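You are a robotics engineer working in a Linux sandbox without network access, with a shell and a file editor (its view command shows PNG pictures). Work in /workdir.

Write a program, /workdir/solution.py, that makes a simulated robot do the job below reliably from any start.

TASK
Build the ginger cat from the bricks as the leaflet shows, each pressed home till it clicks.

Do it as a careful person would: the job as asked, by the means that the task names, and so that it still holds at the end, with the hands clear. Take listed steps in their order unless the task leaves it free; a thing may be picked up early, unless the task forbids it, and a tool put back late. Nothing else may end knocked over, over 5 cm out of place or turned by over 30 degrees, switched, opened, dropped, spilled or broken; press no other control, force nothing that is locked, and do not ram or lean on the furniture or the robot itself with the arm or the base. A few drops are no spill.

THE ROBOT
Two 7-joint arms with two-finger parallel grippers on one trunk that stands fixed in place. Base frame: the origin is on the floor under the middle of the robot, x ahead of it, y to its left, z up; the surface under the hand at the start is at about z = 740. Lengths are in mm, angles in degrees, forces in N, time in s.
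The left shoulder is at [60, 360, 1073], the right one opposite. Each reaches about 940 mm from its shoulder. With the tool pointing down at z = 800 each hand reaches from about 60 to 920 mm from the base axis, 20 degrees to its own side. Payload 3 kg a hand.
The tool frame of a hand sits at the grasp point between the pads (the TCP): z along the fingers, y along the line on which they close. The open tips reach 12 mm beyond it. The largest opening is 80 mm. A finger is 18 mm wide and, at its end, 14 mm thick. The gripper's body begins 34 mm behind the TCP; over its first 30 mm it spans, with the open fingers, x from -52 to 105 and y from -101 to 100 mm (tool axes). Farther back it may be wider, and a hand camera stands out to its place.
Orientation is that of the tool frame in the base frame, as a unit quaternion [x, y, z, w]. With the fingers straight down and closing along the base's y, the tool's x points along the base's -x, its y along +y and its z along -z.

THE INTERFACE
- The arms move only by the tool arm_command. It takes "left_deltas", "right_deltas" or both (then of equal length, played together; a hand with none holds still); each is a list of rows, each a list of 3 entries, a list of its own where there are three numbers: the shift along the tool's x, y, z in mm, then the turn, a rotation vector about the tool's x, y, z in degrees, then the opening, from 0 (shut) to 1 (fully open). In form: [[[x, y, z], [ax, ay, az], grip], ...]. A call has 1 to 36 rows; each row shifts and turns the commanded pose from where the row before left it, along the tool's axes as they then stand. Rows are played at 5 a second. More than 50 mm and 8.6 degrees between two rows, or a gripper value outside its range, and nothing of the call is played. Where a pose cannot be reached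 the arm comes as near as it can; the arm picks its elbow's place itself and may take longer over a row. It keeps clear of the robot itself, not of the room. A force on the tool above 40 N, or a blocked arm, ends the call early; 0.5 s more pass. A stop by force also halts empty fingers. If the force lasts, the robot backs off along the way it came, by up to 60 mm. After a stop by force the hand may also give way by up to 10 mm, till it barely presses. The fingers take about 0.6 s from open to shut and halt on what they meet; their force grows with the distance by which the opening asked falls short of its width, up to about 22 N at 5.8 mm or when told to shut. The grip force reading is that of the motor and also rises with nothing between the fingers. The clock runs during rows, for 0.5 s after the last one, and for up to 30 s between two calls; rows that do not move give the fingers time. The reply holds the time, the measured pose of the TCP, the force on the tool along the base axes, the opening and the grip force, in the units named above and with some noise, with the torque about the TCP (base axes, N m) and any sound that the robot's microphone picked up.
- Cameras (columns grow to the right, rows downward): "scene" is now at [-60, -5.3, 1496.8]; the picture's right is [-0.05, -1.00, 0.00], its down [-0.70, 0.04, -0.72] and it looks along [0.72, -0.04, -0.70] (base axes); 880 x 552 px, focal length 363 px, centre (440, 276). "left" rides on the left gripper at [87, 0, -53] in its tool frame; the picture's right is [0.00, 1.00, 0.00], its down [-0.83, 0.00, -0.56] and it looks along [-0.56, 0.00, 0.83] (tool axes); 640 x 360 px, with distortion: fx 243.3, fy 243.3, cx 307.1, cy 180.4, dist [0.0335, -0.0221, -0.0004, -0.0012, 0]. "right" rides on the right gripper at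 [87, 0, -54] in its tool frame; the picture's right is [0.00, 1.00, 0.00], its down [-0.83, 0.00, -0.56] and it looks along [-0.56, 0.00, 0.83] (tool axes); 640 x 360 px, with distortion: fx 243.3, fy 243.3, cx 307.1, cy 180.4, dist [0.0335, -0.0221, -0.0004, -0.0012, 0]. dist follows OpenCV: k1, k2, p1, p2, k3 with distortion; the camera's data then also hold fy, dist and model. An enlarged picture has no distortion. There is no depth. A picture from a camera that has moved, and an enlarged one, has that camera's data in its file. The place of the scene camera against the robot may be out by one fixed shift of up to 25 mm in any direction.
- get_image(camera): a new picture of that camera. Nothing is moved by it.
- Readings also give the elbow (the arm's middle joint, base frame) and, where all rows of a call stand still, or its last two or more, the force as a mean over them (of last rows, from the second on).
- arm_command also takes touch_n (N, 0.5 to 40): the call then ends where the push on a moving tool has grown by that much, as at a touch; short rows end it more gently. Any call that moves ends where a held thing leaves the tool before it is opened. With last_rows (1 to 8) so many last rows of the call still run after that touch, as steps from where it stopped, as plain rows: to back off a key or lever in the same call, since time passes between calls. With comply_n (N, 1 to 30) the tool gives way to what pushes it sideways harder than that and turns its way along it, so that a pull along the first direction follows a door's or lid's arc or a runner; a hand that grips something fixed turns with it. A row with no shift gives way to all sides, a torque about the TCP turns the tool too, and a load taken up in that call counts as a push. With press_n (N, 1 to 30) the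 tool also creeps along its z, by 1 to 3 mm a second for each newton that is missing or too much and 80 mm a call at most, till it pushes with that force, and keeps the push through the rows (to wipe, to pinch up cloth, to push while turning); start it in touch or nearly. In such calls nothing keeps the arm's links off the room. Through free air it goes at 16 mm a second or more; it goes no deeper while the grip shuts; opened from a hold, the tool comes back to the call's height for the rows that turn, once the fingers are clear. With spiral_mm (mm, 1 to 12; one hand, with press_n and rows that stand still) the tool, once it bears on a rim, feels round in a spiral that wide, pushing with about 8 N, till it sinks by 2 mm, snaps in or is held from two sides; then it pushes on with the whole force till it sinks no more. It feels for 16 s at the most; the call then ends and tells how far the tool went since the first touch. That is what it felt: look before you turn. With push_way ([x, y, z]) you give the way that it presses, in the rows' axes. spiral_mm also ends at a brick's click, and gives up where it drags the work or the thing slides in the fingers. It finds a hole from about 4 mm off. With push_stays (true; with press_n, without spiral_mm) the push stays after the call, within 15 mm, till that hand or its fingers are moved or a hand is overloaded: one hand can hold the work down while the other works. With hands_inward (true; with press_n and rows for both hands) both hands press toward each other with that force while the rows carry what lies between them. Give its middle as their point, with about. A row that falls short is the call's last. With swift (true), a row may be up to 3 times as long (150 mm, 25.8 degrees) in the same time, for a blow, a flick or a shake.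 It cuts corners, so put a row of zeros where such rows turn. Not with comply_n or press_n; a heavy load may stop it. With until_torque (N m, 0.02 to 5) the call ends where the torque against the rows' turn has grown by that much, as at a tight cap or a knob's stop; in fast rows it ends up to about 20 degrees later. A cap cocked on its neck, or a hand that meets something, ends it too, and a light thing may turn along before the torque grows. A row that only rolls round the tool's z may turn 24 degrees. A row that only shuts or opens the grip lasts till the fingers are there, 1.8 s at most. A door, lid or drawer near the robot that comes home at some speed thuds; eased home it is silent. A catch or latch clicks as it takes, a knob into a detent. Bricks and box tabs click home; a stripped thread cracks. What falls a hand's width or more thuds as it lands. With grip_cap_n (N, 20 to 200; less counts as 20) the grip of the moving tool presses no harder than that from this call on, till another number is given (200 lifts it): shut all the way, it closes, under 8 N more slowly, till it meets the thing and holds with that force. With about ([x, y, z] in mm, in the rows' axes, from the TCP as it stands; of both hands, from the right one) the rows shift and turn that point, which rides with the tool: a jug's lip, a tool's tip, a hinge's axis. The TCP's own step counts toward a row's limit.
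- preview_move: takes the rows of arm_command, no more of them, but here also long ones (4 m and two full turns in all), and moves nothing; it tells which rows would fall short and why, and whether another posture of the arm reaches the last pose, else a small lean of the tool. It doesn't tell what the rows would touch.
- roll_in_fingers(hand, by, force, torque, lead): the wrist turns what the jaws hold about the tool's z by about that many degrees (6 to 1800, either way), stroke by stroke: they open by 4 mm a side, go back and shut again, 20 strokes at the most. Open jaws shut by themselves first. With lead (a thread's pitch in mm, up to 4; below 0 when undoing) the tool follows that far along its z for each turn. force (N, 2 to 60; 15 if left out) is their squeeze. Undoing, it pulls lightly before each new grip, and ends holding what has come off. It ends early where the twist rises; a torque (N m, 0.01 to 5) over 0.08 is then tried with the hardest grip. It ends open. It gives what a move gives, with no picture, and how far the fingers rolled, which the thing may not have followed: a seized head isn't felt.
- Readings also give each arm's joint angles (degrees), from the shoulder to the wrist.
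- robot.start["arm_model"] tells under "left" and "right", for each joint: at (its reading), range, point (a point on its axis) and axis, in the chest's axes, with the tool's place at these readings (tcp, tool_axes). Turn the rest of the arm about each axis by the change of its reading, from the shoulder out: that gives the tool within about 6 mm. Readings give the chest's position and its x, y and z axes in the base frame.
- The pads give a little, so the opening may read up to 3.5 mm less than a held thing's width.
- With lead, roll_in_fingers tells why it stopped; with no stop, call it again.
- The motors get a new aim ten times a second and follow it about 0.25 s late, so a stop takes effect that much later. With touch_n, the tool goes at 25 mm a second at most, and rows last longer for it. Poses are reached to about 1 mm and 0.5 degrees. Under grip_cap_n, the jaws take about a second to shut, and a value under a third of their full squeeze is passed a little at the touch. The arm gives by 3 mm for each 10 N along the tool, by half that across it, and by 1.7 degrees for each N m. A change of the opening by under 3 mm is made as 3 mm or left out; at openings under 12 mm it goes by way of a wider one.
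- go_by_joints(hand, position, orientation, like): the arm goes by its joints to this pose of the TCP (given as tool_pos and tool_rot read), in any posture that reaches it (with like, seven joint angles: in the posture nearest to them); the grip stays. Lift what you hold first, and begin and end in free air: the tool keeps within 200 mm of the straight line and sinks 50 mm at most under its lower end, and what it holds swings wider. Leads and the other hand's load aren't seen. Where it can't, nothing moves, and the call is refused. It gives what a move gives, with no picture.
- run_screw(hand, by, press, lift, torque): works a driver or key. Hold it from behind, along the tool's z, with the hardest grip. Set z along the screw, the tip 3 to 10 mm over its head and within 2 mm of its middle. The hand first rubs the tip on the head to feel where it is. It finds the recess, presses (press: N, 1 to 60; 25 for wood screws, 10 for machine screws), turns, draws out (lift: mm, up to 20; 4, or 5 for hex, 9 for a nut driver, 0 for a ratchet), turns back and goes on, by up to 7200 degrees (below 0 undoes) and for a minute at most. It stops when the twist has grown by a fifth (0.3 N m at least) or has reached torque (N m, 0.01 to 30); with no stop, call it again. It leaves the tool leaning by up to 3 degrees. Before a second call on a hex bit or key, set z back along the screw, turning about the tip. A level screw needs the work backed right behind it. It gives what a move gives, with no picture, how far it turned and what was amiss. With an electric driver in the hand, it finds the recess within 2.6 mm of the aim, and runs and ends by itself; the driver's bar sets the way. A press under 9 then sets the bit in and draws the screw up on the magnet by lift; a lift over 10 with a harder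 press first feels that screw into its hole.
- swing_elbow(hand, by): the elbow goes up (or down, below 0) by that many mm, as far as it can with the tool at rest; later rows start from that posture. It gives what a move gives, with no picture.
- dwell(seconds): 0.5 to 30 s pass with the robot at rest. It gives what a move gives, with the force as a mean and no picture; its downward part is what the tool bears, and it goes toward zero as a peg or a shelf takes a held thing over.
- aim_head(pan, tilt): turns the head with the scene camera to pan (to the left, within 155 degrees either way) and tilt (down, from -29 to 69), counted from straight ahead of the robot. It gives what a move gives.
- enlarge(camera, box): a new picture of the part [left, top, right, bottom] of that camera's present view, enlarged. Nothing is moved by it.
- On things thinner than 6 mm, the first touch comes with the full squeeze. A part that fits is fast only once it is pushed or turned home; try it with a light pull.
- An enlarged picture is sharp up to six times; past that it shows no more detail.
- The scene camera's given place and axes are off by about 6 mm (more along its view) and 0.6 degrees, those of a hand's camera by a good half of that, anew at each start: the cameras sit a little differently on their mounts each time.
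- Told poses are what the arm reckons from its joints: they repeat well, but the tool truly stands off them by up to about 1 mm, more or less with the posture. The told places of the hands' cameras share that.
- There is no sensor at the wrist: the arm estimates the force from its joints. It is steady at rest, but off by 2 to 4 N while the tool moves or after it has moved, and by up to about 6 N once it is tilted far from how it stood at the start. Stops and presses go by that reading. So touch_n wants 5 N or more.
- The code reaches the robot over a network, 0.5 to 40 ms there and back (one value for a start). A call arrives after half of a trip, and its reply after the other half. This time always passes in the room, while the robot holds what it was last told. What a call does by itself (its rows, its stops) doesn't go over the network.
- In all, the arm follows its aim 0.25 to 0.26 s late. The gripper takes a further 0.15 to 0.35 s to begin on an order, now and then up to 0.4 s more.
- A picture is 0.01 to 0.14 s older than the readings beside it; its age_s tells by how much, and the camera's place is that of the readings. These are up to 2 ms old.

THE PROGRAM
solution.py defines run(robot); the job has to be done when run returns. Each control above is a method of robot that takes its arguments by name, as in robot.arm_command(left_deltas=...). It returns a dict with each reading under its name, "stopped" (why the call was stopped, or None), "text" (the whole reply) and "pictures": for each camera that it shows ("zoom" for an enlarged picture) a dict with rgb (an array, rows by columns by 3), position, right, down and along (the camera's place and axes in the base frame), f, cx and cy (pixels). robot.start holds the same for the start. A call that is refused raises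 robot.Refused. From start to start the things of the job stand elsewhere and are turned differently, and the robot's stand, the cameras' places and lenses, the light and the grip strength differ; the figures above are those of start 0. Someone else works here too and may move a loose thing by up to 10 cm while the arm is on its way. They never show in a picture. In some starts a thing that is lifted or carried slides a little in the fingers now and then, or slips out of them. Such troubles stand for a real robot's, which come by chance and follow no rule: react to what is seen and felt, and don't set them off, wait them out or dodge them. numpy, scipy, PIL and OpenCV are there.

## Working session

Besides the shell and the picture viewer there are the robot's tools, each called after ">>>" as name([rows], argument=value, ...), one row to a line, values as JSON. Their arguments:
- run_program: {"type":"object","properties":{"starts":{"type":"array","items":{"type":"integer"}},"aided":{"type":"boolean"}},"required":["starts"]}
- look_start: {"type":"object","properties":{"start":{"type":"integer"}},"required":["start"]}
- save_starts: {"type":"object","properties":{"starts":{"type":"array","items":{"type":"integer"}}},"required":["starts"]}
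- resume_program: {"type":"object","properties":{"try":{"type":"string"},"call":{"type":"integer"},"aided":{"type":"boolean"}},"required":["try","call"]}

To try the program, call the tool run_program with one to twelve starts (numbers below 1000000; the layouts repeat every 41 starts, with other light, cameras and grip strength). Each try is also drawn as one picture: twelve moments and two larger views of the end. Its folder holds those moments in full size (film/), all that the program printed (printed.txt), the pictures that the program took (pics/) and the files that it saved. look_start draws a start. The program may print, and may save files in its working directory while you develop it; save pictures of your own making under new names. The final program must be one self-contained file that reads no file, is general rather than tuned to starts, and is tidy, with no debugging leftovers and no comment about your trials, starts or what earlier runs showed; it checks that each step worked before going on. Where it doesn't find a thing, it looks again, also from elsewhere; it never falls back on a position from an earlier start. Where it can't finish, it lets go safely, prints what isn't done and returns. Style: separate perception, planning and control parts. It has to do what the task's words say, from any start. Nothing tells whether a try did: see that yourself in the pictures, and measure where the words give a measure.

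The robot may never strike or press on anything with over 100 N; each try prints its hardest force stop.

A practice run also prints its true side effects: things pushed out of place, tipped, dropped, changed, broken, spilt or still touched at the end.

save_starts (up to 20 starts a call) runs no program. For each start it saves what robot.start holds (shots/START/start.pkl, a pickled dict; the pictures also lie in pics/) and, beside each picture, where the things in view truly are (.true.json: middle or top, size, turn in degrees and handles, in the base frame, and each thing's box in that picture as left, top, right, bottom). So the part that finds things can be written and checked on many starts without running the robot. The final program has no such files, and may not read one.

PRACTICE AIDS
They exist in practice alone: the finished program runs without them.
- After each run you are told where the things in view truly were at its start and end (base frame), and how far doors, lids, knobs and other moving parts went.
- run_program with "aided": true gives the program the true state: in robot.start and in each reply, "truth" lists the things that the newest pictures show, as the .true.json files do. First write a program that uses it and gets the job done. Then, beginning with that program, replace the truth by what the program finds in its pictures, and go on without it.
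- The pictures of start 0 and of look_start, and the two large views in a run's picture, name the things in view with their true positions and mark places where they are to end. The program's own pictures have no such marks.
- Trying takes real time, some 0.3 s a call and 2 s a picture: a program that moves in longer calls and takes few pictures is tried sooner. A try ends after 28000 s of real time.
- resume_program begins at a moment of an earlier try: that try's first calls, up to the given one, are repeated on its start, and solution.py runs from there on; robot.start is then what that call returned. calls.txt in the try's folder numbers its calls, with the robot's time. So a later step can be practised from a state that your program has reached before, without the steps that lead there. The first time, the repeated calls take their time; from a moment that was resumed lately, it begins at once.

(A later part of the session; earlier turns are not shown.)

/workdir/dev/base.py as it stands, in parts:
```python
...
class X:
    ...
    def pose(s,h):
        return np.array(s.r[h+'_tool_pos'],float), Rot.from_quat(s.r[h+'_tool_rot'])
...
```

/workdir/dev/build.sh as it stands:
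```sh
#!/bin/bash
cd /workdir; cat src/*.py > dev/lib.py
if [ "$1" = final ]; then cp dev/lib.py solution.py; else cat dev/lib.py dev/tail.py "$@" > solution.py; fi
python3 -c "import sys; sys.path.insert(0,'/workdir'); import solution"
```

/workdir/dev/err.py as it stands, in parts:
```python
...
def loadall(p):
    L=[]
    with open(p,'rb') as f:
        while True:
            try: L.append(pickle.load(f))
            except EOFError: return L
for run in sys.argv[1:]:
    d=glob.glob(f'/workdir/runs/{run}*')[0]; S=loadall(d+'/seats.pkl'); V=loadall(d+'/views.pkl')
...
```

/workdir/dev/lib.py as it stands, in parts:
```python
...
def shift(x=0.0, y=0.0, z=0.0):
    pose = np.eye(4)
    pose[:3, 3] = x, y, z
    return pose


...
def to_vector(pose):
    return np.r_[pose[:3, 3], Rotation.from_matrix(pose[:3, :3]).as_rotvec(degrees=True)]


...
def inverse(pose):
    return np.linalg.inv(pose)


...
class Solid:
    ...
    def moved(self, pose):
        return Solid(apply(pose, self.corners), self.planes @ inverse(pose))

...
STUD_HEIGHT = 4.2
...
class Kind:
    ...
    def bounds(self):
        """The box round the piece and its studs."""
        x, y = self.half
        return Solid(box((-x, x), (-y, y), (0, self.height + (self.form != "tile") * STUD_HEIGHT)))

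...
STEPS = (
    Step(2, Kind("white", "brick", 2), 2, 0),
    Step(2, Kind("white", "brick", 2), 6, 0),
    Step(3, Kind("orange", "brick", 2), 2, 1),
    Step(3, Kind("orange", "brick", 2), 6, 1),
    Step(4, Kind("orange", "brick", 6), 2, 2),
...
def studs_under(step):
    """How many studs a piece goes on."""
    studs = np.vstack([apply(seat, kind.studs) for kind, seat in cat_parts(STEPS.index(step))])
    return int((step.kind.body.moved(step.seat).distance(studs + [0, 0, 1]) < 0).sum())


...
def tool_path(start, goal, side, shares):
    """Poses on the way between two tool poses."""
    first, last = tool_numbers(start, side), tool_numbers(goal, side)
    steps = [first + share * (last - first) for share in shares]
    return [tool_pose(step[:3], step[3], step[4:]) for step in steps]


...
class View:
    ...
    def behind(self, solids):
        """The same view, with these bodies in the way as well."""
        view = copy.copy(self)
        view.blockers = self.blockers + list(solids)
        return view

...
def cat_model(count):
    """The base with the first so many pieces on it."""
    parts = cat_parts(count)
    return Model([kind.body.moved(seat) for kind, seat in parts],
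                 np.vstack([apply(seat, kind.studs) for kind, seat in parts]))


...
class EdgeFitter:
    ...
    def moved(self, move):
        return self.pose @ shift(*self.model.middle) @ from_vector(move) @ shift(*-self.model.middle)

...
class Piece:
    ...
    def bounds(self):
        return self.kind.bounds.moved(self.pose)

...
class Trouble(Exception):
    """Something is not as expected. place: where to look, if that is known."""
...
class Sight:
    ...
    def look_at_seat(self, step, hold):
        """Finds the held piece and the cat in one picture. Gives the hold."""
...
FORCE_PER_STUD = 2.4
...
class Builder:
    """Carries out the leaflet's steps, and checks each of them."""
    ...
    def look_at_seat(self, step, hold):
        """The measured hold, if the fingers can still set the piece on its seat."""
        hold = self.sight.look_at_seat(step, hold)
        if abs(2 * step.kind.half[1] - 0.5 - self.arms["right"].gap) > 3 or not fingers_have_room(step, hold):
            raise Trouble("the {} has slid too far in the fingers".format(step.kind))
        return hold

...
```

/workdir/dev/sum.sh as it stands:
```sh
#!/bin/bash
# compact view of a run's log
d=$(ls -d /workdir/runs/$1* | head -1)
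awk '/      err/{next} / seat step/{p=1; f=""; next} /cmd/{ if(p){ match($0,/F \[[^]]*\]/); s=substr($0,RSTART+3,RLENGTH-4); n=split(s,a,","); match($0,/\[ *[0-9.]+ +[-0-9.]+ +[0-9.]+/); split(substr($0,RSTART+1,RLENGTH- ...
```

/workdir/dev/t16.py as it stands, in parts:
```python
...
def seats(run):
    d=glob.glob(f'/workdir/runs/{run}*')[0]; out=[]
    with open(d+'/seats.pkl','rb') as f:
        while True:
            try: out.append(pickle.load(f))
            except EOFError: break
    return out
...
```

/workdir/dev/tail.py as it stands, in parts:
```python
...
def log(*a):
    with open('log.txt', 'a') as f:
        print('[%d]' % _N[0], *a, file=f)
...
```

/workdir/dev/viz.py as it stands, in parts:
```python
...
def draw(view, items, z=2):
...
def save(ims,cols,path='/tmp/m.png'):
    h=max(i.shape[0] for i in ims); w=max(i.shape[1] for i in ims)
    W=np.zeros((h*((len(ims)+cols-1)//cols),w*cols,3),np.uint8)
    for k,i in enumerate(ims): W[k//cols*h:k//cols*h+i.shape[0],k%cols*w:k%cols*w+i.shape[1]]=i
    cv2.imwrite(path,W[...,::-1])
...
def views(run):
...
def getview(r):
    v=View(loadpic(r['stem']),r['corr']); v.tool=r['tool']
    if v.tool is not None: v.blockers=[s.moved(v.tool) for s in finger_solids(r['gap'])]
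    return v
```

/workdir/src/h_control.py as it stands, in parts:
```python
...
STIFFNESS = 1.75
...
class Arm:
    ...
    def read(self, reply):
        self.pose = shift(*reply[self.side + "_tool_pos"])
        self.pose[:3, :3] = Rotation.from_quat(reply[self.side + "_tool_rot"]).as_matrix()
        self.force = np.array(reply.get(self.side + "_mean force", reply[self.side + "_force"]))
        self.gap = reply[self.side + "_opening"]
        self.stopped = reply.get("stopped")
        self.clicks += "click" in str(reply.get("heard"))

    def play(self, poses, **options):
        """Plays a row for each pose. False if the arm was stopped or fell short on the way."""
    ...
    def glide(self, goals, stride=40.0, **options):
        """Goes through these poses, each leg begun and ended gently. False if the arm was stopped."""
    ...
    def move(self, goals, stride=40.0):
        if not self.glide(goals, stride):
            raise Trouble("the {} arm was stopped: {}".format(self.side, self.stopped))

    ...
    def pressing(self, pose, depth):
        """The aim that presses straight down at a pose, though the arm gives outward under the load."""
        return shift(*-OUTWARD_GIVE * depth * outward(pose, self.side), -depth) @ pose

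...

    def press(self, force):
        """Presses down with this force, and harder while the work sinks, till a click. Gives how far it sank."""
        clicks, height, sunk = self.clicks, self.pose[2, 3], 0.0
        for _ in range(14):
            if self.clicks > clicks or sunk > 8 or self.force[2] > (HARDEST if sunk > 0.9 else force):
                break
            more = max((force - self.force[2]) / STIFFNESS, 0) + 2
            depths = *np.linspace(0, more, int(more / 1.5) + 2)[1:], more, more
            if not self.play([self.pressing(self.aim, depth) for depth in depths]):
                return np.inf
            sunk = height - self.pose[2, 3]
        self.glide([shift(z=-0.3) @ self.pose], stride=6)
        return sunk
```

```bash
cd /workdir; ls runs; grep -l spiral runs/*/calls.txt runs/*/printed.txt runs/*/log.txt dev/*.py 2>/dev/null; grep -h "seat hold" runs/018_start41/log.txt | awk '{print $5,$6,$7}' | head -3;  grep -h "seat hold" runs/018_start1/log.txt | head -3; grep -h camera runs/018_*/log.txt
```

```text
002_start0
003_start0
003_start1
003_start2
003_start3
003_start4
003_start7
004_start0
005_start0
006_start0
006_start1
006_start10
006_start2
006_start3
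006_start4
006_start5
006_start7
007_start0
008_start0
009_start0
010_start0
011_start0
012_start0
013_start0
014_start0
015_start0
016_start41
017_start11
017_start12
017_start13
017_start14
017_start15
017_start6
017_start8
017_start9
018_start1
018_start2
018_start3
018_start41
runs/011_start0/log.txt
dev/x3.py
0.73 18.62 0.08
0.75 18.6 0.2
0.74 19.52 0.19
[72]   seat hold [-0.33  0.13 18.91  0.15 -0.08 -0.03] base moved [ 0.29  0.05  0.12 -0.   -0.    0.01] rel [ -0.33 -69.49  33.89   0.07  -0.24  -0.33]
[74]   seat hold [-0.09  0.25 18.74  0.05  0.08  0.02] base moved [ 0.15  0.11 -0.07 -0.    0.   -0.04] rel [ 0.14  0.15 12.71 -0.09  0.46  0.34]
[79]   seat hold [-0.1   0.23 18.74 -0.03  0.16  0.07] base moved [-0.29 -0.98 -0.03 -0.    0.   -0.02] rel [ 0.67  1.56 12.13 -0.17  0.06 -0.05]
[5]   camera 1 [ 0.01 -1.35  1.82 -0.28  0.15  0.1 ] [721.36 -74.05 740.18 -84.05   0.     0.  ] 0.11
[7]   camera 2 [-0.07  4.07  5.6  -0.36  0.16  0.15] [728.2  -74.06 740.4  -84.1    0.     0.  ] 0.08
[9]   camera 3 [ 2.    3.11  5.19 -0.43  0.11  0.3 ] [727.35 -72.41 740.49 -84.26   0.     0.  ] 0.20
[11]   camera 4 [ 1.59  2.76  5.36 -0.47  0.12  0.32] [727.11 -72.71 740.32 -84.28   0.     0.  ] 0.20
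[13]   camera 5 [ 1.66  2.81  5.63 -0.47  0.1   0.35] [727.25 -72.77 740.06 -84.32   0.     0.  ] 0.20
[16]   camera 1 [-0.45  0.03 -3.59 -0.25 -0.01  0.08] [727.62 -72.69 739.76 -84.39   0.     0.  ] 0.06
[18]   camera 2 [-0.29 -0.5  -3.6  -0.34 -0.01  0.07] [727.46 -72.55 739.78 -84.36   0.     0.  ] 0.05
[20]   camera 3 [-0.75 -0.38 -3.87 -0.29  0.05  0.06] [727.25 -72.65 739.76 -84.32   0.     0.  ] 0.13
[22]   camera 1 [-4.39 -9.31 -4.66  0.45  0.15  0.31] [727.25 -72.77 740.   -84.31   0.     0.  ] 0.03
[5]   camera 1 [-0.06 -2.29  3.36  0.24 -0.21 -0.14] [751.11 -87.68 740.33 -85.8    0.     0.  ] 0.05
[7]   camera 2 [-0.03 -2.49  2.53  0.32 -0.11 -0.31] [750.15 -87.26 740.68 -85.61   0.     0.  ] 0.07
[9]   camera 3 [-1.99 -2.01  2.74  0.25 -0.13 -0.32] [750.86 -89.3  740.67 -85.6    0.     0.  ] 0.17
[11]   camera 4 [-2.06 -1.94  2.74  0.27 -0.15 -0.32] [750.82 -89.45 740.56 -85.61   0.     0.  ] 0.19
[13]   camera 5 [-2.17 -2.01  2.86  0.26 -0.13 -0.38] [750.84 -89.47 740.41 -85.57   0.     0.  ] 0.21
[16]   camera 1 [ 0.05  1.77  4.37 -0.04  0.07 -0.08] [750.12 -89.48 740.21 -85.69   0.     0.  ] 0.02
[18]   camera 2 [-0.39  1.73  4.38 -0.06  0.08 -0.11] [750.21 -89.84 740.22 -85.67   0.     0.  ] 0.05
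[20]   camera 3 [-0.51  2.34  4.35  0.    0.13 -0.04] [750.47 -89.91 740.18 -85.7    0.     0.  ] 0.18
[22]   camera 1 [ -4.61   2.77 -18.1    0.02  -0.34   0.08] [750.84 -89.47 740.   -85.57   0.     0.  ] 0.02
[5]   camera 1 [ 0.06 -3.08  4.33  0.02 -0.24 -0.16] [ 690.41 -112.33  740.43 -104.14    0.      0.  ] 0.08
[7]   camera 2 [ 0.03 -0.68  6.7  -0.04 -0.29 -0.06] [ 693.96 -112.49  740.05 -104.26    0.      0.  ] 0.12
[9]   camera 3 [ 2.72 -1.22  6.52 -0.09 -0.33 -0.08] [ 693.55 -109.95  740.12 -104.24    0.      0.  ] 0.13
[11]   camera 4 [ 2.37 -1.56  6.45 -0.04 -0.27 -0.22] [ 693.02 -109.78  739.86 -104.11    0.      0.  ] 0.18
[13]   camera 5 [ 2.42 -1.54  6.55 -0.04 -0.28 -0.21] [ 693.08 -109.8   739.77 -104.14    0.      0.  ] 0.17
[16]   camera 1 [-0.32  1.95 -4.64 -0.03 -0.19 -0.12] [ 693.27 -109.74  739.6  -104.61    0.      0.  ] 0.04
[18]   camera 2 [-0.86  1.6  -4.84 -0.02 -0.17 -0.2 ] [ 692.98 -110.12  739.6  -104.52    0.      0.  ] 0.04
[20]   camera 3 [-1.41  1.97 -5.12  0.06 -0.09 -0.18] [ 692.85 -110.27  739.56 -104.48    0.      0.  ] 0.12
[22]   camera 1 [ -1.12 -12.57   2.18   0.38   0.4   -0.22] [ 693.08 -109.8   740.   -104.14    0.      0.  ] 0.03
[5]   camera 1 [ 0.04  4.52 -6.95 -0.23 -0.02 -0.01] [ 773.22 -113.52  739.32  -92.98    0.      0.  ] 0.04
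[7]   camera 2 [ -0.1   -0.13 -11.16  -0.14  -0.06   0.03] [ 766.61 -113.91  739.83  -93.04    0.      0.  ] 0.08
[9]   camera 3 [  3.82  -0.37 -11.2   -0.19  -0.05  -0.05] [ 766.54 -109.88  739.9   -92.96    0.      0.  ] 0.08
[11]   camera 4 [  3.77  -0.41 -11.11  -0.18  -0.12   0.01] [ 766.42 -110.24  739.65  -93.05    0.      0.  ] 0.17
[13]   camera 5 [  3.85  -0.23 -11.13  -0.14  -0.13   0.  ] [ 766.44 -110.21  739.59  -93.06    0.      0.  ] 0.19
[16]   camera 1 [ 1.33 -0.47 -2.83  0.09 -0.05 -0.04] [ 766.81 -110.45  739.83  -93.06    0.      0.  ] 0.03
[18]   camera 2 [ 2.05 -0.85 -3.14  0.16 -0.08 -0.1 ] [ 766.14 -109.87  739.82  -93.05    0.      0.  ] 0.06
[20]   camera 3 [ 1.65 -0.64 -3.09  0.16 -0.04 -0.08] [ 766.26 -110.15  739.81  -93.02    0.      0.  ] 0.13
[22]   camera 1 [ -5.19  -8.69 -22.3    0.49   0.54   0.17] [ 766.45 -110.21  740.    -93.05    0.      0.  ] 0.05
```

```bash
cd /workdir; cat > /tmp/v.py <<'EOF'
import sys; sys.path.insert(0,'/workdir/dev')
from viz import *
from err import loadall
run=sys.argv[1]; V=views(run); d=glob.glob(f'/workdir/runs/{run}*')[0]; S={s['n']:s for s in loadall(d+'/seats.pkl')}
ims=[]
for n in map(int,sys.argv[2:]):
    r=V[n]; v=getview(r); s=S.get(n) or S[max(k for k in S if k<n)]; st=STEPS[s['step']]
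    held=st.kind.bounds.moved(v.tool@s['hold']) if n in S else st.kind.bounds.moved(r['base']@st.seat)
    im=draw(v.behind([held]),[(cat_model(r['built']),s['base'] if n in S else r['base'],'')],z=1)
    ims.append(im)
save(ims,2)
EOF
sed -i 's/^for run in sys.argv\[1:\]:/for run in (sys.argv[1:] if __name__=="__main__" else []):/' dev/err.py; cp /tmp/v.py dev/seatview.py; python3 dev/seatview.py 018_start2 392 394 570 572 495 380
```

```text
Traceback (most recent call last):
  File "/workdir/dev/seatview.py", line 7, in <module>
    r=V[n]; v=getview(r); s=S.get(n) or S[max(k for k in S if k<n)]; st=STEPS[s['step']]
      ~^^^
KeyError: 380
```

```bash
cd /workdir; python3 dev/seatview.py 018_start2 392 394 570 572 495 385; cat dev/x3.py; sed -E 's/ +/ /g' runs/011_start0/log.txt | cut -c1-420 | grep -v ' err' | head -40
```

```text
def _lu(self, step, hold):
    arm = self.arms["right"]
    self.travel("right", self.over_seat(step, hold, 40, 3), step.kind, hold)
    hold = self.sight.look_at_seat(step, hold)
    arm.glide([self.over_seat(step, hold, rise, 2) for rise in (30, 12)], stride=5, touch_n=TOUCH)
    hold = self.sight.look_at_seat(step, hold)
    checkpoint(self, 'over', hold=hold)
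    # repeatability of descents with shifted aims
    rng=np.random.default_rng(0)
    for k in range(12):
        d=rng.uniform(-1.5,1.5,2)
        g=shift(*d,0)@self.over_seat(step, hold, 6)
        arm.glide([shift(z=8)@g], stride=8)
        arm.glide([g], stride=3)
        log('DESC', d, to_vector(inverse(g)@arm.pose), arm.pose[:3,3]-g[:3,3])
    arm.glide([self.over_seat(step, hold, 12)], stride=5)
    arm.glide([self.over_seat(step, hold, 5)], stride=3)
    self.sight.look_at_seat(step, hold)
    r=self.arms['right'].robot.arm_command(right_deltas=[[[0,0,0],[0,0,0],0]]*10, press_n=18, spiral_mm=3)
    log(r['text']); arm.read(r)
    self.sight.look_at_seat(step, hold)
    raise RuntimeError('done')
Builder.line_up = _lu
[1] cmd l 10 t2 [ 469.8 520.8 1000.1 -0.11 -0.11 0. ] F [2.5, -1.0, -1.2] o 80.1 0.1 
[2] cmd r 11 t5 [ 470.1 -519.9 1000.1 -0.11 0. 0. ] F [1.4, 0.4, 1.2] o 80.1 0.1 
[4] cmd r 19 t12 [ 685.9 -123.5 870. 0. 0. 0. ] F [-0.3, 0.3, 1.1] o 80.1 0.1 
[5] camera 1 [-0.08 -4.56 6.53 0.1 -0.22 -0.15] [ 767.17 -107.13 740.65 -92.47 0. 0. ] 0.07
[6] cmd r 8 t14 [ 716.9 -107.5 855.3 0. 0.12 24.96] F [1.3, 0.3, 0.7] o 80.1 0.1 
[7] camera 2 [ 0.01 -4.7 7.66 0.01 -0.38 0. ] [ 768.14 -107.82 739.92 -92.7 0. 0. ] 0.08
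[8] cmd r 14 t18 [ 718.2 -107.5 855.1 -49.9 0.05 0.1 ] F [-0.3, 0.1, 0.7] o 80.1 0.0 
[9] camera 3 [-2. -5.76 7.14 -0.02 -0.44 0.1 ] [ 767.08 -110.22 740.09 -92.82 0. 0. ] 0.14
[10] cmd r 24 t24 [ 727.1 -130. 854.8 90.08 -19.87 -0.01] F [-0.6, 0.4, 1.0] o 80.1 0.0 
[11] camera 4 [-2.45 -6.03 7.22 0.04 -0.37 -0. ] [ 766.65 -110.17 739.82 -92.7 0. 0. ] 0.16
[12] cmd r 14 t27 [ 716.6 -130.4 854.1 149.87 0.19 -0.17] F [0.5, 0.2, 0.4] o 80.1 0.2 
[13] camera 5 [-2.08 -5.98 6.98 0.02 -0.42 0.15] [ 766.7 -110.13 740.1 -92.87 0. 0. ] 0.17
[14] cmd r 26 t34 [ 469.8 -521. 999.5 -0.11 0.23 -0.23] F [0.2, -0.1, 0.1] o 80.1 0.0 
[15] cmd l 21 t38 [656. -0.4 869.5 -0.11 0. 0.11] F [0.1, 1.2, -1.6] o 80.1 0.0 
[16] camera 1 [-1.1 1.39 -3.64 -0.21 0.04 0.1 ] [ 766.86 -109.93 739.69 -93.02 0. 0. ] 0.04
[17] cmd l 9 t41 [656.2 -0.1 870.6 -50.05 0.16 -0.2 ] F [-0.1, -2.2, 0.2] o 80.1 0.1 
[18] camera 2 [-2.32 0.34 -4.63 -0.2 0.21 0.01] [ 765.79 -110.33 739.67 -92.86 0. 0. ] 0.06
[19] cmd l 10 t44 [ 656. -0.7 870.1 -109.95 0.16 -0.03] F [-0.6, -0.5, -0.8] o 80.1 0.0 
[20] camera 3 [-2.29 0.84 -4.53 -0.16 0.22 0.05] [ 766.07 -110.41 739.65 -92.89 0. 0. ] 0.11
[21] cmd l 21 t49 [ 468.7 520.2 1000.1 0. 0. 0.23] F [0.9, -0.4, -1.3] o 80.1 0.0 
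[22] camera 1 [-10.1 -10.93 -20.87 0.1 -0.35 0.12] [ 766.7 -110.13 740. -92.87 0. 0. ] 0.03
[26] survey 20 leaflet [ 899.28 -115.06 740. 10.39 -0. -0. ] 
 <orange 2x2 slope [769.92 309.11 740. 99.64 -0. 0. ] 0.75>
 <orange 2x4 plate [795.03 210.96 740. 98.06 0. -0. ] 0.80>
 <white 1x2 brick [624.36 245.65 740. 17.95 0. 0. ] 0.75>
 <orange 1x2 brick [698.21 23.78 740. 169.15 -0. 0. ] 0.78>
 <orange 2x2 brick [795.44 118.3 740. 87.82 0. -0. ] 0.77>
 <orange 2x2 brick [791.84 29.18 740. 31.73 -0. 0. ] 0.76>
 <orange 2x3 brick [613.98 -18.55 740. 80.57 0. -0. ] 0.82>
 <green 1x2 brick [606.13 118.25 740. 7.77 0. -0. ] 0.78>
 <green 1x2 brick [573.99 191.81 740. 17.75 0. -0. ] 0.80>
 <white 2x4 brick [718.33 178.32 740. 102.35 0. -0. ] 0.73>
 <brown 1x2 brick [ 575.97 -167.28 740. 14.6 0. 0. ] 0.78>
 <orange 2x2 slope [ 918.72 -443.05 740. 87.59 0. 0. ] 0.73>
 <brown 2x2 brick [ 755.74 -244.07 740. 2.11 0. 0. ] 0.76>
 <orange 2x2 tile [ 617.66 -367.78 740. -5.81 -0. 0. ] 0.84>
 <red 2x2 plate [ 609.46 -265.46 740. 11.76 -0. 0. ] 0.81>
 <orange 2x2 brick [ 606.15 -432.57 740. 20.48 0. -0. ] 0.81>
 <orange 2x6 brick [ 792.95 -344.77 740. 94.47 0. -0. ] 0.79>
 <white 2x2 brick [ 713.14 -402.1 740. -2.77 0. 0. ] 0.70>
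```

View /tmp/m.png

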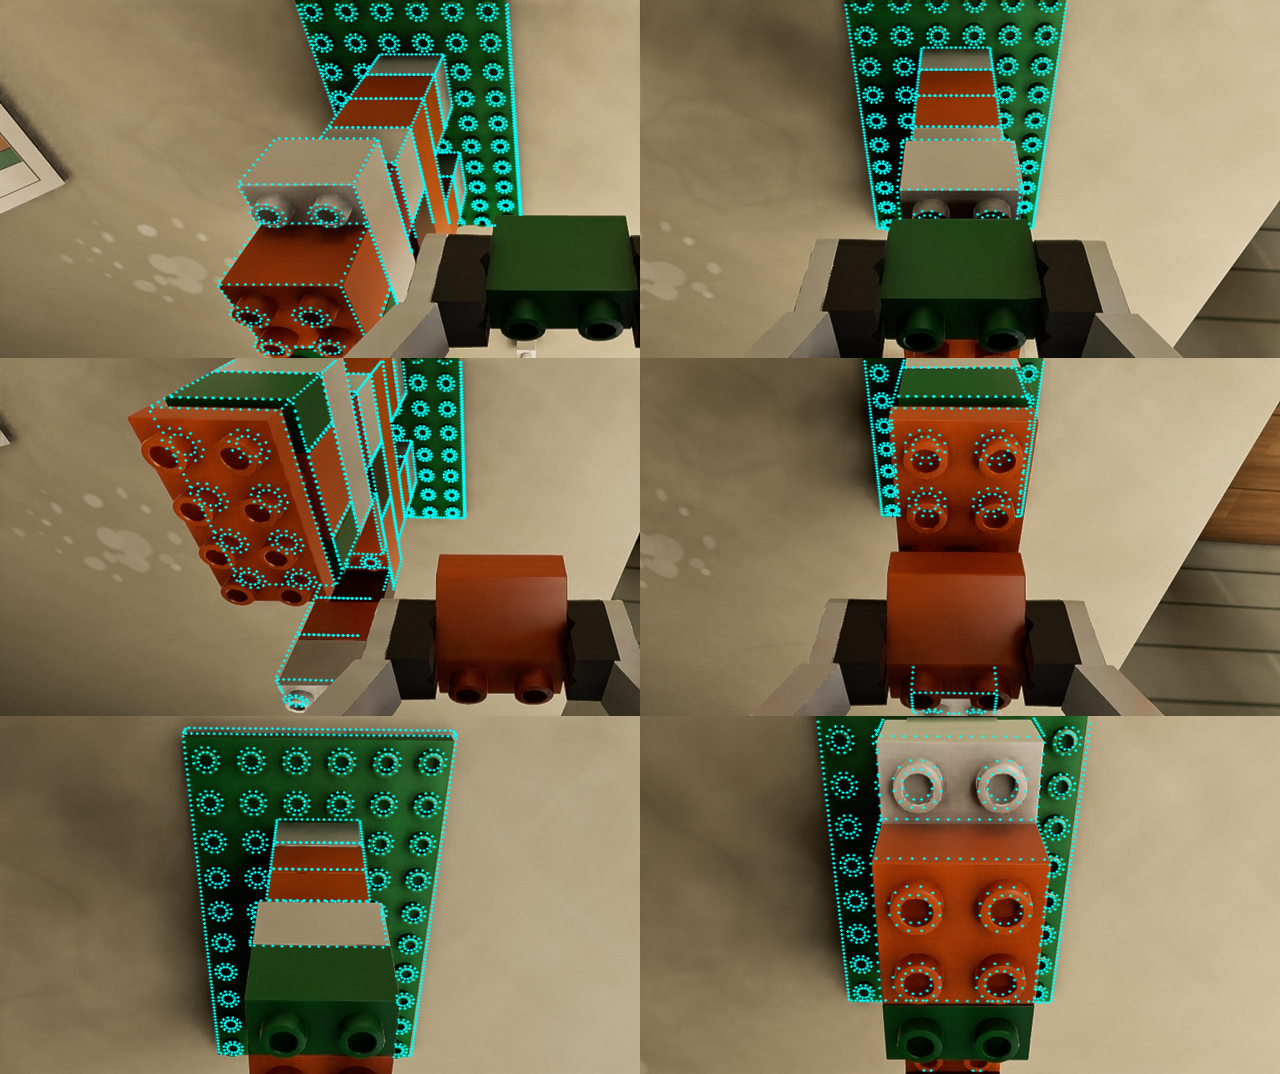

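```bash
cd /workdir; awk -F'[][]' '$2>=543 && $2<=553' runs/018_start2/log.txt | grep -v -E 'read_hold' | sed -E 's/ +/ /g' | cut -c1-150;  grep -h -E " (pop|thud|crack)" runs/018_*/log.txt | cut -c1-150; grep -h rise_on runs/018_*/log.txt | awk '{printf "%s ", substr($4,1,4)}'; echo; grep -A3 -i "spiral" runs/011_start0/log.txt | cut -c1-900; grep -B2 -A3 -h "press ->" runs/018_start1/log.txt | grep -B6 -A6 press_on | head -40
```

```text
[543] cmd r 11 t1052 [732.5 -93.6 884.9 95.19 0.09 -0.24] F [-0.46, 1.72, 25.52] o 31.0 20.8 
[543] err [ 3.38 2.11 14.72] [ 0.62 -0.24 0.07]
[544] cmd r 5 t1053 [732.6 -93.7 885. 95.19 0.08 -0.08] F [-1.1, 1.3, 3.8] o 30.9 20.9 
[544] err [ 0.1 -0.1 0.4] [-0.16 -0.01 0. ]
[544] press -> 0.3000000000000682
[545] cmd r 3 t1055 [732.7 -93.9 884.1 95.19 0.08 -0.08] F [-1.15, 1.75, 1.78] o 42.9 0.0 
[545] err [ 0.25 -0.33 -0.54] [-0.14 -0.05 -0.03]
[546] cmd r 5 t1056 [732.3 -93.8 929.2 95.19 0.08 -0.08] F [-0.7, 0.3, 2.0] o 42.9 0.1 
[546] err [-0.15 -0.23 -0.44] [-0.14 -0.05 -0.03]
[547] rise_on_seat -> 4.932598802365419
[547] press_on_top step17 orange 2x4 plate
[548] cmd r 7 t1058 [731.8 -93.8 896.5 95.19 0.08 -0.08] F [-0.2, 1.4, 1.2] o 0.0 14.9 
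[548] err [-0.18 -0.33 -0.39] [ 0.08 -0.08 -0.07]
[549] cmd r 14 t1062 [730.4 -94. 895.3 95.19 0.36 -0.8 ] F [1.28, 1.14, 27.79] o 0.0 14.9 
[549] err [ 3.46 1.56 16.44] [ 0.81 -0.23 -0.08]
[550] cmd r 4 t1063 [730.1 -94. 895.3 95.19 0.37 -0.96] F [2.58, 0.8, 32.25] o 0.0 15.0 
[550] err [ 3.86 1.82 19.14] [ 0.97 -0.23 -0.08]
[551] cmd r 6 t1064 [730. -94. 895.6 95.19 0.52 -0.63] F [-0.5, 1.0, 1.6] o 0.0 14.6 
[551] err [-0.1 0. 0.6] [-0.32 -0.18 0. ]
[551] press -> 1.2000000000000455
[552] cmd r 5 t1066 [732. -93.4 920.8 95.27 -0.01 0.16] F [-1.3, -0.5, 0.8] o 43.6 0.1 
[552] err [ 0.02 0.07 -0.09] [-0.16 -0.01 -0.15]
[552] CHECKPOINT advance 18
[553] cmd r 15 t1070 [ 468.8 -519.7 1000.4 -0.11 -0.11 0.11] F [-0.8, 1.7, 0.1] o 43.6 0.1 
[553] err [-1.2 0.3 0.4] [0.11 0.11 0.11]
[411]    cmd r 8 t811 [ 743.7  -136.7   871.3    94.94    0.89    0.12] F [0.69, 0.29, 14.7] o 31.0 20.9   pop
0.12 0.09 0.03 -0.0 0.17 0.01 -0.1 0.26 0.07 -0.2 -0.0 0.11 None -0.0 0.00 -0.5 -0.1 -0.2 0.84 None 0.03 0.08 0.03 0.09 0.24 0.47 0.26 -0.2 0.49 0.07 0.25 -0.0 None -0.0 -0.0 None None 4.93 0.09 0.03 -0.0 0.02 0.12 -0.0 0.00 0.18 0.05 0.38 -0.0 -0.1 -0.1 -0.0 -0.0 -0.2 -0.0 -0.2 0.32 None 0.08 0.11 0.12 0.17 0.32 0.30 0.31 0.21 0.30 0.36 0.25 -0.0 0.26 -0.2 0.72 0.46 -0.3 0.28 None None 
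[66]    cmd r 10 t125 [772.9  -76.5  765.    87.73   0.16  -0.17] F [0.01, -0.27, 8.86] o 31.1 21.9 {'press_n': 18, 'spiral_mm': 3} stopped in row 10 (right hand): it sank and bears again, or is held from two sides; the commanded pose is now the measured one click
[66] clock: 125.3
left_tool_pos: [469.0, 519.7, 1000.2]
left_tool_rot: [0.0, 1.0, 0.001, -0.002]
```

```bash
cd /workdir; dev/sum.sh 018_start1 150 | grep -B5 -A4 press_on_top;  grep -A12 press_on_top runs/018_start1/log.txt | grep -v ' err' | sed -E 's/ +/ /g' | cut -c1-150; dev/sum.sh 018_start2 170 | grep -A12 "no longer there"; awk -F'[][]' '$2>=135 && $2<=142' runs/018_start2/log.txt | sed -E 's/ +/ /g' | cut -c1-250
```

```text
[231] TROUBLE the orange 2x3 brick is no longer there [665.75 61.17 740. ]
[231] recover [665.75 61.17 740. ]
[231] seek [665.75 61.17 740. ]
[235] look_at_piece -> <orange 2x3 brick [722.01 54.13 740. 66.54 0. -0. ] 0.82>
[235] add <add <orange 2x3 brick [722.01 54.13 740. 66.54 0. -0. ] 0.82> <grasp right [718.82 46.79 758.9 66.54 0. -0. ] open 44 cost 0.2> end None>
[240] read_hold slid [-0.19 -0.89 -0.26 0.21 -0.05 0.46] sup 0.82 shown 0.95
[240] seat hold [-8.19 0.89 19.16 -0.46 -0.05 -0.21] base moved [ 0.02 -0.07 0.02 0. -0. -0.01] rel [ -4.25 -69.91 11.54 0.44 -0.24 0.46]
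[242] read_hold slid [ 0.39 -0.05 0.17 -0.07 0.05 0.06] sup 0.80 shown 0.86
[242] seat hold [-7.8 0.94 18.99 -0.53 -0. -0.14] base moved [ 0.59 -0.71 0.68 0. 0. -0.23] rel [-3.17 1.35 11.55 0.23 -0.11 0.27]
 forces 3@826.5 10@823.3* 1@823.3
[245] press -> 3.2000000000000455
[248] rise_on_seat -> -0.2800263404795942
[250] look_at_piece -> <red 2x2 plate [ 634.69 -328.01 740. 75.29 0. -0. ] 0.84>
[135] cmd r 28 t267 [749.7 -84.5 807.9 94.78 0.16 0.01] F [-2.1, 1.6, 7.6] o 31.0 20.9 
[135] err [0.62 0.87 3.09] [ 0.11 -0.19 0.04]
[136] cmd r 10 t269 [749.7 -84.5 807.7 94.78 0.18 -0.48] F [-1.15, 1.77, 24.21] o 31.0 20.3 
[136] err [ 3.83 2.18 14.39] [ 0.62 -0.17 0.06]
[137] cmd r 5 t271 [749.9 -84.5 807.8 94.78 0.09 -0.24] F [-0.9, 1.0, 2.8] o 31.0 20.9 
[137] err [0.2 0. 0.4] [-0.25 0.07 -0. ]
[137] press -> 0.1999999999999318
[138] cmd r 4 t272 [750. -84.9 815.2 94.78 0.16 0.17] F [0.0, 0.6, 1.4] o 31.0 20.9 
[138] err [0.25 0.21 0.19] [-0.05 -0.19 0.04]
[139] read_hold slid [ 0.03 -0.07 0.12 -0.35 -0.15 0.04] sup 0.77 shown 0.91
[139] seat hold [ 0.64 0.96 18.33 -0.01 -0.12 0.25] base moved [-0.07 -0.71 -0.07 0. -0. -0.06] rel [-0.81 1.29 12.65 -0.31 0.04 0.06]
[140] cmd r 28 t278 [748.8 -84.6 807.7 94.78 0.18 -0.48] F [-1.9, 1.4, 5.9] o 31.0 20.8 
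[140] err [0.46 0.79 3.07] [ 0.25 -0.02 -0.05]
[141] cmd r 12 t281 [748.9 -84.7 807.6 94.78 0.29 -1.04] F [0.62, 0.96, 25.93] o 31.0 21.0 
[141] err [ 4.31 2.18 16.6 ] [ 0.79 -0.03 -0.04]
[142] cmd r 4 t283 [748.9 -84.7 807.2 94.62 0.54 -1.28] F [0.6, 0.11, 29.64] o 31.0 20.9 
[142] err [ 4.94 2.39 18.37] [ 1.05 -0.26 0.12]
```

```bash
cd /workdir; awk -F'[][]' '$2>=536 && $2<=543' runs/018_start2/log.txt | grep -v -E 'read_hold' | sed -E 's/ +/ /g' | cut -c1-150;  awk -F'[][]' '$2>=141 && $2<=146' runs/018_start2/log.txt | sed -E 's/ +/ /g' | cut -c1-150; grep -B12 -A3 "rise_on_seat -> 0.84" runs/018_start1/log.txt | sed -E 's/ +/ /g' | cut -c1-150;  awk -F'[][]' '$2>=62 && $2<=68' runs/011_start0/log.txt | grep -v left_ | sed -E 's/ +/ /g' | cut -c1-250; grep -A30 "clock: 125.3" runs/011_start0/log.txt | tail -20
```

```text
[536] cmd r 10 t1035 [635.8 151.6 753.1 97.87 -0.09 0.08] F [-0.9, 0.5, 2.0] o 43.0 0.0 {'touch_n': 9.0} 
[536] err [-0.22 -0.42 -0.5 ] [-0.09 0.08 -0.16]
[537] cmd r 3 t1036 [635.8 151.6 753. 97.87 -0.09 0.08] F [-0.91, 0.61, 1.71] o 30.9 21.6 
[537] err [-0.19 -0.39 -0.59] [-0.09 0.04 -0.18]
[538] cmd r 17 t1040 [ 662.6 -101.4 894.2 95.19 0.08 -0.08] F [0.0, 2.0, 0.8] o 30.9 21.4 
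[538] err [-0.32 -0.4 -0.04] [ 0.08 -0.08 0.05]
[539] seat hold [ 0.08 0.85 13.01 0.13 0.08 -0.15] base moved [ 0.15 -0.01 -0.44 0. 0. -0.1 ] rel [ -0.04 -70.34 13.08 0.33 0.18 -0.07]
[540] cmd r 8 t1043 [733.6 -94.5 892.4 95.27 -0.33 0.15] F [-1.5, 0.6, 0.7] o 30.9 21.1 
[540] err [ 0.15 0.07 -0.81] [-0.02 0.24 0. ]
[541] seat hold [ 0.3 0.83 12.88 0.09 0.16 -0.34] base moved [-0.3 -0.16 -0.31 0. -0. -0.02] rel [ 0.05 0.72 11.8 0.21 -0.15 0.03]
[541] seat step17 orange 2x4 plate [ 0.3 0.83 12.88 0.09 0.16 -0.34]
[542] cmd r 28 t1049 [732.8 -93.4 885.2 95.27 -0.1 0.4 ] F [-1.4, 1.8, 6.1] o 30.9 20.8 click
[542] err [0.22 0.92 2.64] [-0.07 -0.09 -0.05]
[543] cmd r 11 t1052 [732.5 -93.6 884.9 95.19 0.09 -0.24] F [-0.46, 1.72, 25.52] o 31.0 20.8 
[543] err [ 3.38 2.11 14.72] [ 0.62 -0.24 0.07]
[141] cmd r 12 t281 [748.9 -84.7 807.6 94.78 0.29 -1.04] F [0.62, 0.96, 25.93] o 31.0 21.0 
[141] err [ 4.31 2.18 16.6 ] [ 0.79 -0.03 -0.04]
[142] cmd r 4 t283 [748.9 -84.7 807.2 94.62 0.54 -1.28] F [0.6, 0.11, 29.64] o 31.0 20.9 
[142] err [ 4.94 2.39 18.37] [ 1.05 -0.26 0.12]
[143] cmd r 6 t284 [748.9 -84.7 807.2 94.62 0.45 -1.04] F [-0.9, 0.5, 1.4] o 31.0 20.6 
[143] err [0. 0. 0.3] [-0.25 0.07 0. ]
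[143] press -> 0.5
[144] cmd r 4 t286 [749.2 -84.6 814.1 94.7 0.25 -0.23] F [-0.9, 0.7, 1.2] o 31.0 21.3 
[144] err [ 0.19 0.52 -0.73] [ 0.01 -0.11 0.03]
[145] read_hold slid [ 0.08 -0.07 0.51 -0.33 -0.4 0.05] sup 0.79 shown 0.90
[145] seat hold [ 0.72 1.03 17.83 -0.06 -0.52 0.58] base moved [ 0.04 0.28 0.46 0. -0. 0.07] rel [-1.2 0.32 11.62 -0.24 -0.34 -0.06]
[146] cmd r 28 t292 [748.5 -84.2 807.1 94.78 0.51 -0.63] F [-0.8, 1.9, 6.8] o 31.0 21.0 
[146] err [-0.09 1.25 2.51] [ 0.09 0.06 -0.03]
[417] err [2.03 1.2 9.84] [ 0.75 -0.01 -0.01]
[418] cmd r 4 t878 [717.1 -98.6 893.3 93.4 0.51 -0.63] F [3.58, 3.05, 18.64] o 30.9 32.9 
[418] err [ 2.49 1.33 11.81] [ 0.83 0.07 -0.01]
[419] cmd r 4 t879 [717.1 -98.6 893.2 93.4 0.51 -0.63] F [2.64, 2.91, 22.35] o 30.9 33.1 click
[419] err [ 3.08 1.54 13.71] [ 0.83 0.07 -0.01]
[420] cmd r 5 t881 [716.9 -98.6 893.2 93.4 0.42 -0.55] F [0.3, 0.1, 0.9] o 30.9 33.1 
[420] err [-0.2 0. 0.3] [-0.08 0.08 -0. ]
[420] press -> 2.7999999999999545
[421] cmd r 3 t882 [716.9 -98.6 893.1 93.4 0.42 -0.55] F [0.28, -0.15, 0.47] o 42.8 0.1 
[421] err [-0.17 -0.02 0.19] [-0.05 0.05 -0.01]
[422] cmd r 5 t884 [716.6 -98.6 938.1 93.4 0.42 -0.55] F [-0.6, 0.3, 0.0] o 42.8 0.2 
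[422] err [-0.47 -0.02 0.19] [-0.05 0.05 -0.01]
[423] rise_on_seat -> 0.8473696590577902
[423] CHECKPOINT advance 19
[424] cmd r 18 t888 [ 862.8 -472.7 822.9 -18.81 -4.8 -14.23] F [-1.5, 1.3, 0.3] o 42.8 0.0 
[424] err [-0.54 -0.63 -0.22] [ 0.04 -0.02 0.32]
 <white 1x2 brick [624.36 245.65 740. 17.95 0. 0. ] 0.75>
[62] cmd r 5 t106 [768.9 -78. 771.3 86.76 0.33 0.15] F [-0.5, 0.7, 0.3] o 31.1 22.3 
[62] DESC [0.51 0.44] [-0.52 -0.01 -0.19 -0.06 -0.12 0.15] [0.04 0.52 0.19]
[63] cmd r 4 t108 [768.9 -78. 777.5 86.76 0.33 0.15] F [-0.5, 0.7, -0.4] o 31.1 22.0 
[64] cmd r 5 t109 [768.6 -77.9 770.1 86.76 0.33 0.15] F [0.1, 0.3, 2.1] o 31.1 22.5 
[65] read_hold -> <fit [-0.47 -0.02 18.29 -0.18 0.12 -0.02] sup 0.73 shown 0.90>
[65] seat: base moved [ 0.1 0.14 0.03 -0.01 -0. 0.02] base [ 766.9 -110.47 740.34 -92.79 -0.13 -0.1 ] piece rel seat [-1.21 0.06 5. -0.05 0.32 -0.27]
[66] cmd r 10 t125 [772.9 -76.5 765. 87.73 0.16 -0.17] F [0.01, -0.27, 8.86] o 31.1 21.9 {'press_n': 18, 'spiral_mm': 3} stopped in row 10 (right hand): it sank and bears again, or is held from two sides; the commanded pose is now the measured one cl
[66] clock: 125.3
[67] read_hold -> <fit [-0.42 0.1 18.26 -0.43 0.06 0.29] sup 0.66 shown 0.79>
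[67] seat: base moved [-1.66 5.44 -0.17 0.14 -0.1 0.6 ] base [ 772.42 -109.07 740.16 -92.19 -0.03 0.04] piece rel seat [-1.05 -0.8 0.17 -0.17 0.2 0.34]
[67] Traceback (most recent call last):
right_tool_rot: [-0.693, 0.721, 0.0, 0.002]
right_force: [-1.2, -0.1, 1.4]
right_mean force: [0.01, -0.27, 8.86]
right_ft_torque: [-0.04, -0.11, -0.08]
right_opening: 31.1
right_grip_force: 21.9
right_joint angles: [10.0, 66.5, 19.0, 61.5, -21.2, 54.9, -57.4]
right_elbow: [371.0, -278.0, 1128.0]
right joints allow a turn about the tool's z of: [190.0, -160.0]
the right tool went since the first touch: [3.3, 1.1, -4.2]
chest position: [-0.1, 0.0, 1072.7]
chest axes: [[1.0, 0.0, -0.0001], [0.0, 1.0, 0.0], [0.0001, 0.0, 1.0]]
head pan, tilt: [-2.9, 44.1]
heard: click
stopped in row 10 (right hand): it sank and bears again, or is held from two sides; the commanded pose is now the measured one
[67]   read_hold -> <fit [-0.42  0.1  18.26 -0.43  0.06  0.29] sup 0.66 shown 0.79>
[67]   seat: base moved [-1.66  5.44 -0.17  0.14 -0.1   0.6 ] base [ 772.42 -109.07  740.16  -92.19   -0.03    0.04] piece rel seat [-1.05 -0.8   0.17 -0.17  0.2   0.34]
[67] Traceback (most recent call last):
  File "solution.py", line 1496, in run
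    else: _run(_Spy(robot))
```

```bash
cd /workdir; python3 - <<'EOF'
import re
s=open('src/h_control.py').read()
old=s[s.index("    def press(self, force):"):]
new='''    def press(self, force, most):
        """Presses down with a force, and on with up to the most if the work sinks, till it clicks. Gives how far it sank."""
        clicks, height, sunk = self.clicks, self.pose[2, 3], 0.0
        depth = height - self.aim[2, 3]
        touch = self.pressing(self.aim, -depth)
        for _ in range(8):
            deeper = sunk + force / STIFFNESS
            depths = *np.linspace(depth, deeper, int(abs(deeper - depth) / 1.5) + 2)[1:], deeper, deeper
            sinking = np.minimum(depths, sunk + 1.5)
            if not self.play([self.pressing(shift(z=-down) @ touch, z - down) for z, down in zip(depths, sinking)]):
                raise Trouble("the press was stopped: {}".format(self.stopped))
            depth, before, sunk = deeper, sunk, height - self.pose[2, 3]
            stalled = sunk - before < 0.6
            if self.clicks > clicks and (sunk > 2.2 or stalled) or stalled and (sunk < 0.6 or force >= most):
                break
            force = min(force + 5 * stalled, most)
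        self.glide([shift(z=-0.3) @ self.pose], stride=6)
        return sunk
'''
s=s.replace(old,new)
open('src/h_control.py','w').write(s)
EOF
cat > dev/x6.py <<'EOF'

def _pattern(name):
    if name == 'P0':
        r = np.r_[np.linspace(0, 1.7, 17), np.linspace(1.7, 0, 7), 0]; a = np.arange(len(r)) * np.pi / 4; d = 2.4
    if name == 'P1':
        r = np.r_[np.linspace(0.8, 2.3, 26), np.linspace(2.0, 0, 6), 0]; a = np.arange(len(r)) * np.pi / 4; d = 2.4
    if name == 'P2':
        r = np.r_[np.linspace(0.6, 2.0, 26), np.linspace(1.7, 0, 6), 0]; a = np.arange(len(r)) * np.pi / 4; d = 1.7
    if name == 'P3':
        k = np.arange(11); pts = np.linspace(1.8, 2.5, 11) * np.exp(1j * k * np.radians(150)); pts = np.r_[0, pts, 0]
        z = np.interp(np.arange(0, 12.1, 0.4), np.arange(13), pts.real) + 1j * np.interp(np.arange(0, 12.1, 0.4), np.arange(13), pts.imag)
        z = np.r_[z[1:], 0]; r, a, d = abs(z), np.angle(z), 2.4
    return r, a, d
def _rub(arm, touch, name):
    r, a, d = _pattern(name)
    centre = arm.pressing(touch, d)
    down = tool_path(arm.aim, shift(z=1) @ touch, arm.side, (0.5, 1)) + [arm.pressing(touch, 1)]
    arm.play(down + [shift(q * np.cos(b), q * np.sin(b)) @ centre for q, b in zip(r, a)])
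_BIAS = []
def _rel(self, step, hold): return to_vector(inverse(self.table.base @ step.seat) @ self.arms['right'].pose @ hold)
def _aim(self, step, hold, rise, d): return self.table.base @ shift(*d, rise) @ step.seat @ inverse(hold)
def _seatx(self, step, hold):
    arm = self.arms['right']; i = STEPS.index(step)
    bias = np.mean(_BIAS, axis=0) if _BIAS else np.zeros(2)
    if i == 2:
        # slip test
        arm.move([_aim(self, step, hold, 6, bias + (2.5, 0))], stride=4)
        b0 = self.table.base
        for y in (0, 1, 2, 3, 1.5, 0, -1.5, -3):
            g = arm.pressing(b0 @ shift(*(bias + (2.5, y)), STUD_HEIGHT) @ step.seat @ inverse(hold), 2.4)
            arm.play([g, g]); h = self.look_at_seat(step, hold)
            log('SLIP', y, 'tool', to_vector(inverse(b0 @ step.seat) @ arm.pose @ hold)[:3], 'base', to_vector(inverse(b0) @ self.table.base)[[0, 1, 5]], 'F', arm.force)
        arm.move([shift(z=6) @ arm.aim, _aim(self, step, hold, 9, bias)], stride=4)
        hold = self.look_at_seat(step, hold)
        rng = np.random.default_rng(1)
        for k in range(12):
            d = (1.0, 1.6)[k % 2] * np.array([np.cos(k * 2.618), np.sin(k * 2.618)]) * (1 if k < 12 else -1)
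            for name in ('P0', 'P1', 'P2', 'P3'):
                d = -d
                b0 = self.table.base; c = arm.clicks
                _rub(arm, _aim(self, step, hold, STUD_HEIGHT, bias + d), name)
                rel = _rel(self, step, hold); F = arm.force[2]
                if arm.clicks > c: raise RuntimeError('clicked')
                arm.move([shift(z=4) @ arm.aim, _aim(self, step, hold, 9, bias)], stride=4)
                hold = self.look_at_seat(step, hold)
                log('TRIAL', name, d, 'rel', rel[:3], 'F', F, 'base', to_vector(inverse(b0) @ self.table.base)[[0, 1, 5]])
    for attempt in range(6):
        _rub(arm, _aim(self, step, hold, STUD_HEIGHT, bias), 'P1')
        sunk = arm.press(FORCE_PER_STUD * studs_under(step) + 5, 30)
        hold = self.look_at_seat(step, hold)
        log('AFTER', i, sunk, _rel(self, step, hold))
        if sunk > 0.9:
            _BIAS.append(_rel(self, step, hold)[:2])
            if i == 2: raise RuntimeError('done')
            return True
        arm.move([_aim(self, step, hold, 9, bias)], stride=4)
        hold = self.look_at_seat(step, hold)
    raise RuntimeError('no')
Builder.seat = _seatx
EOF
dev/build.sh dev/x6.py
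```

```text
(no output)
```

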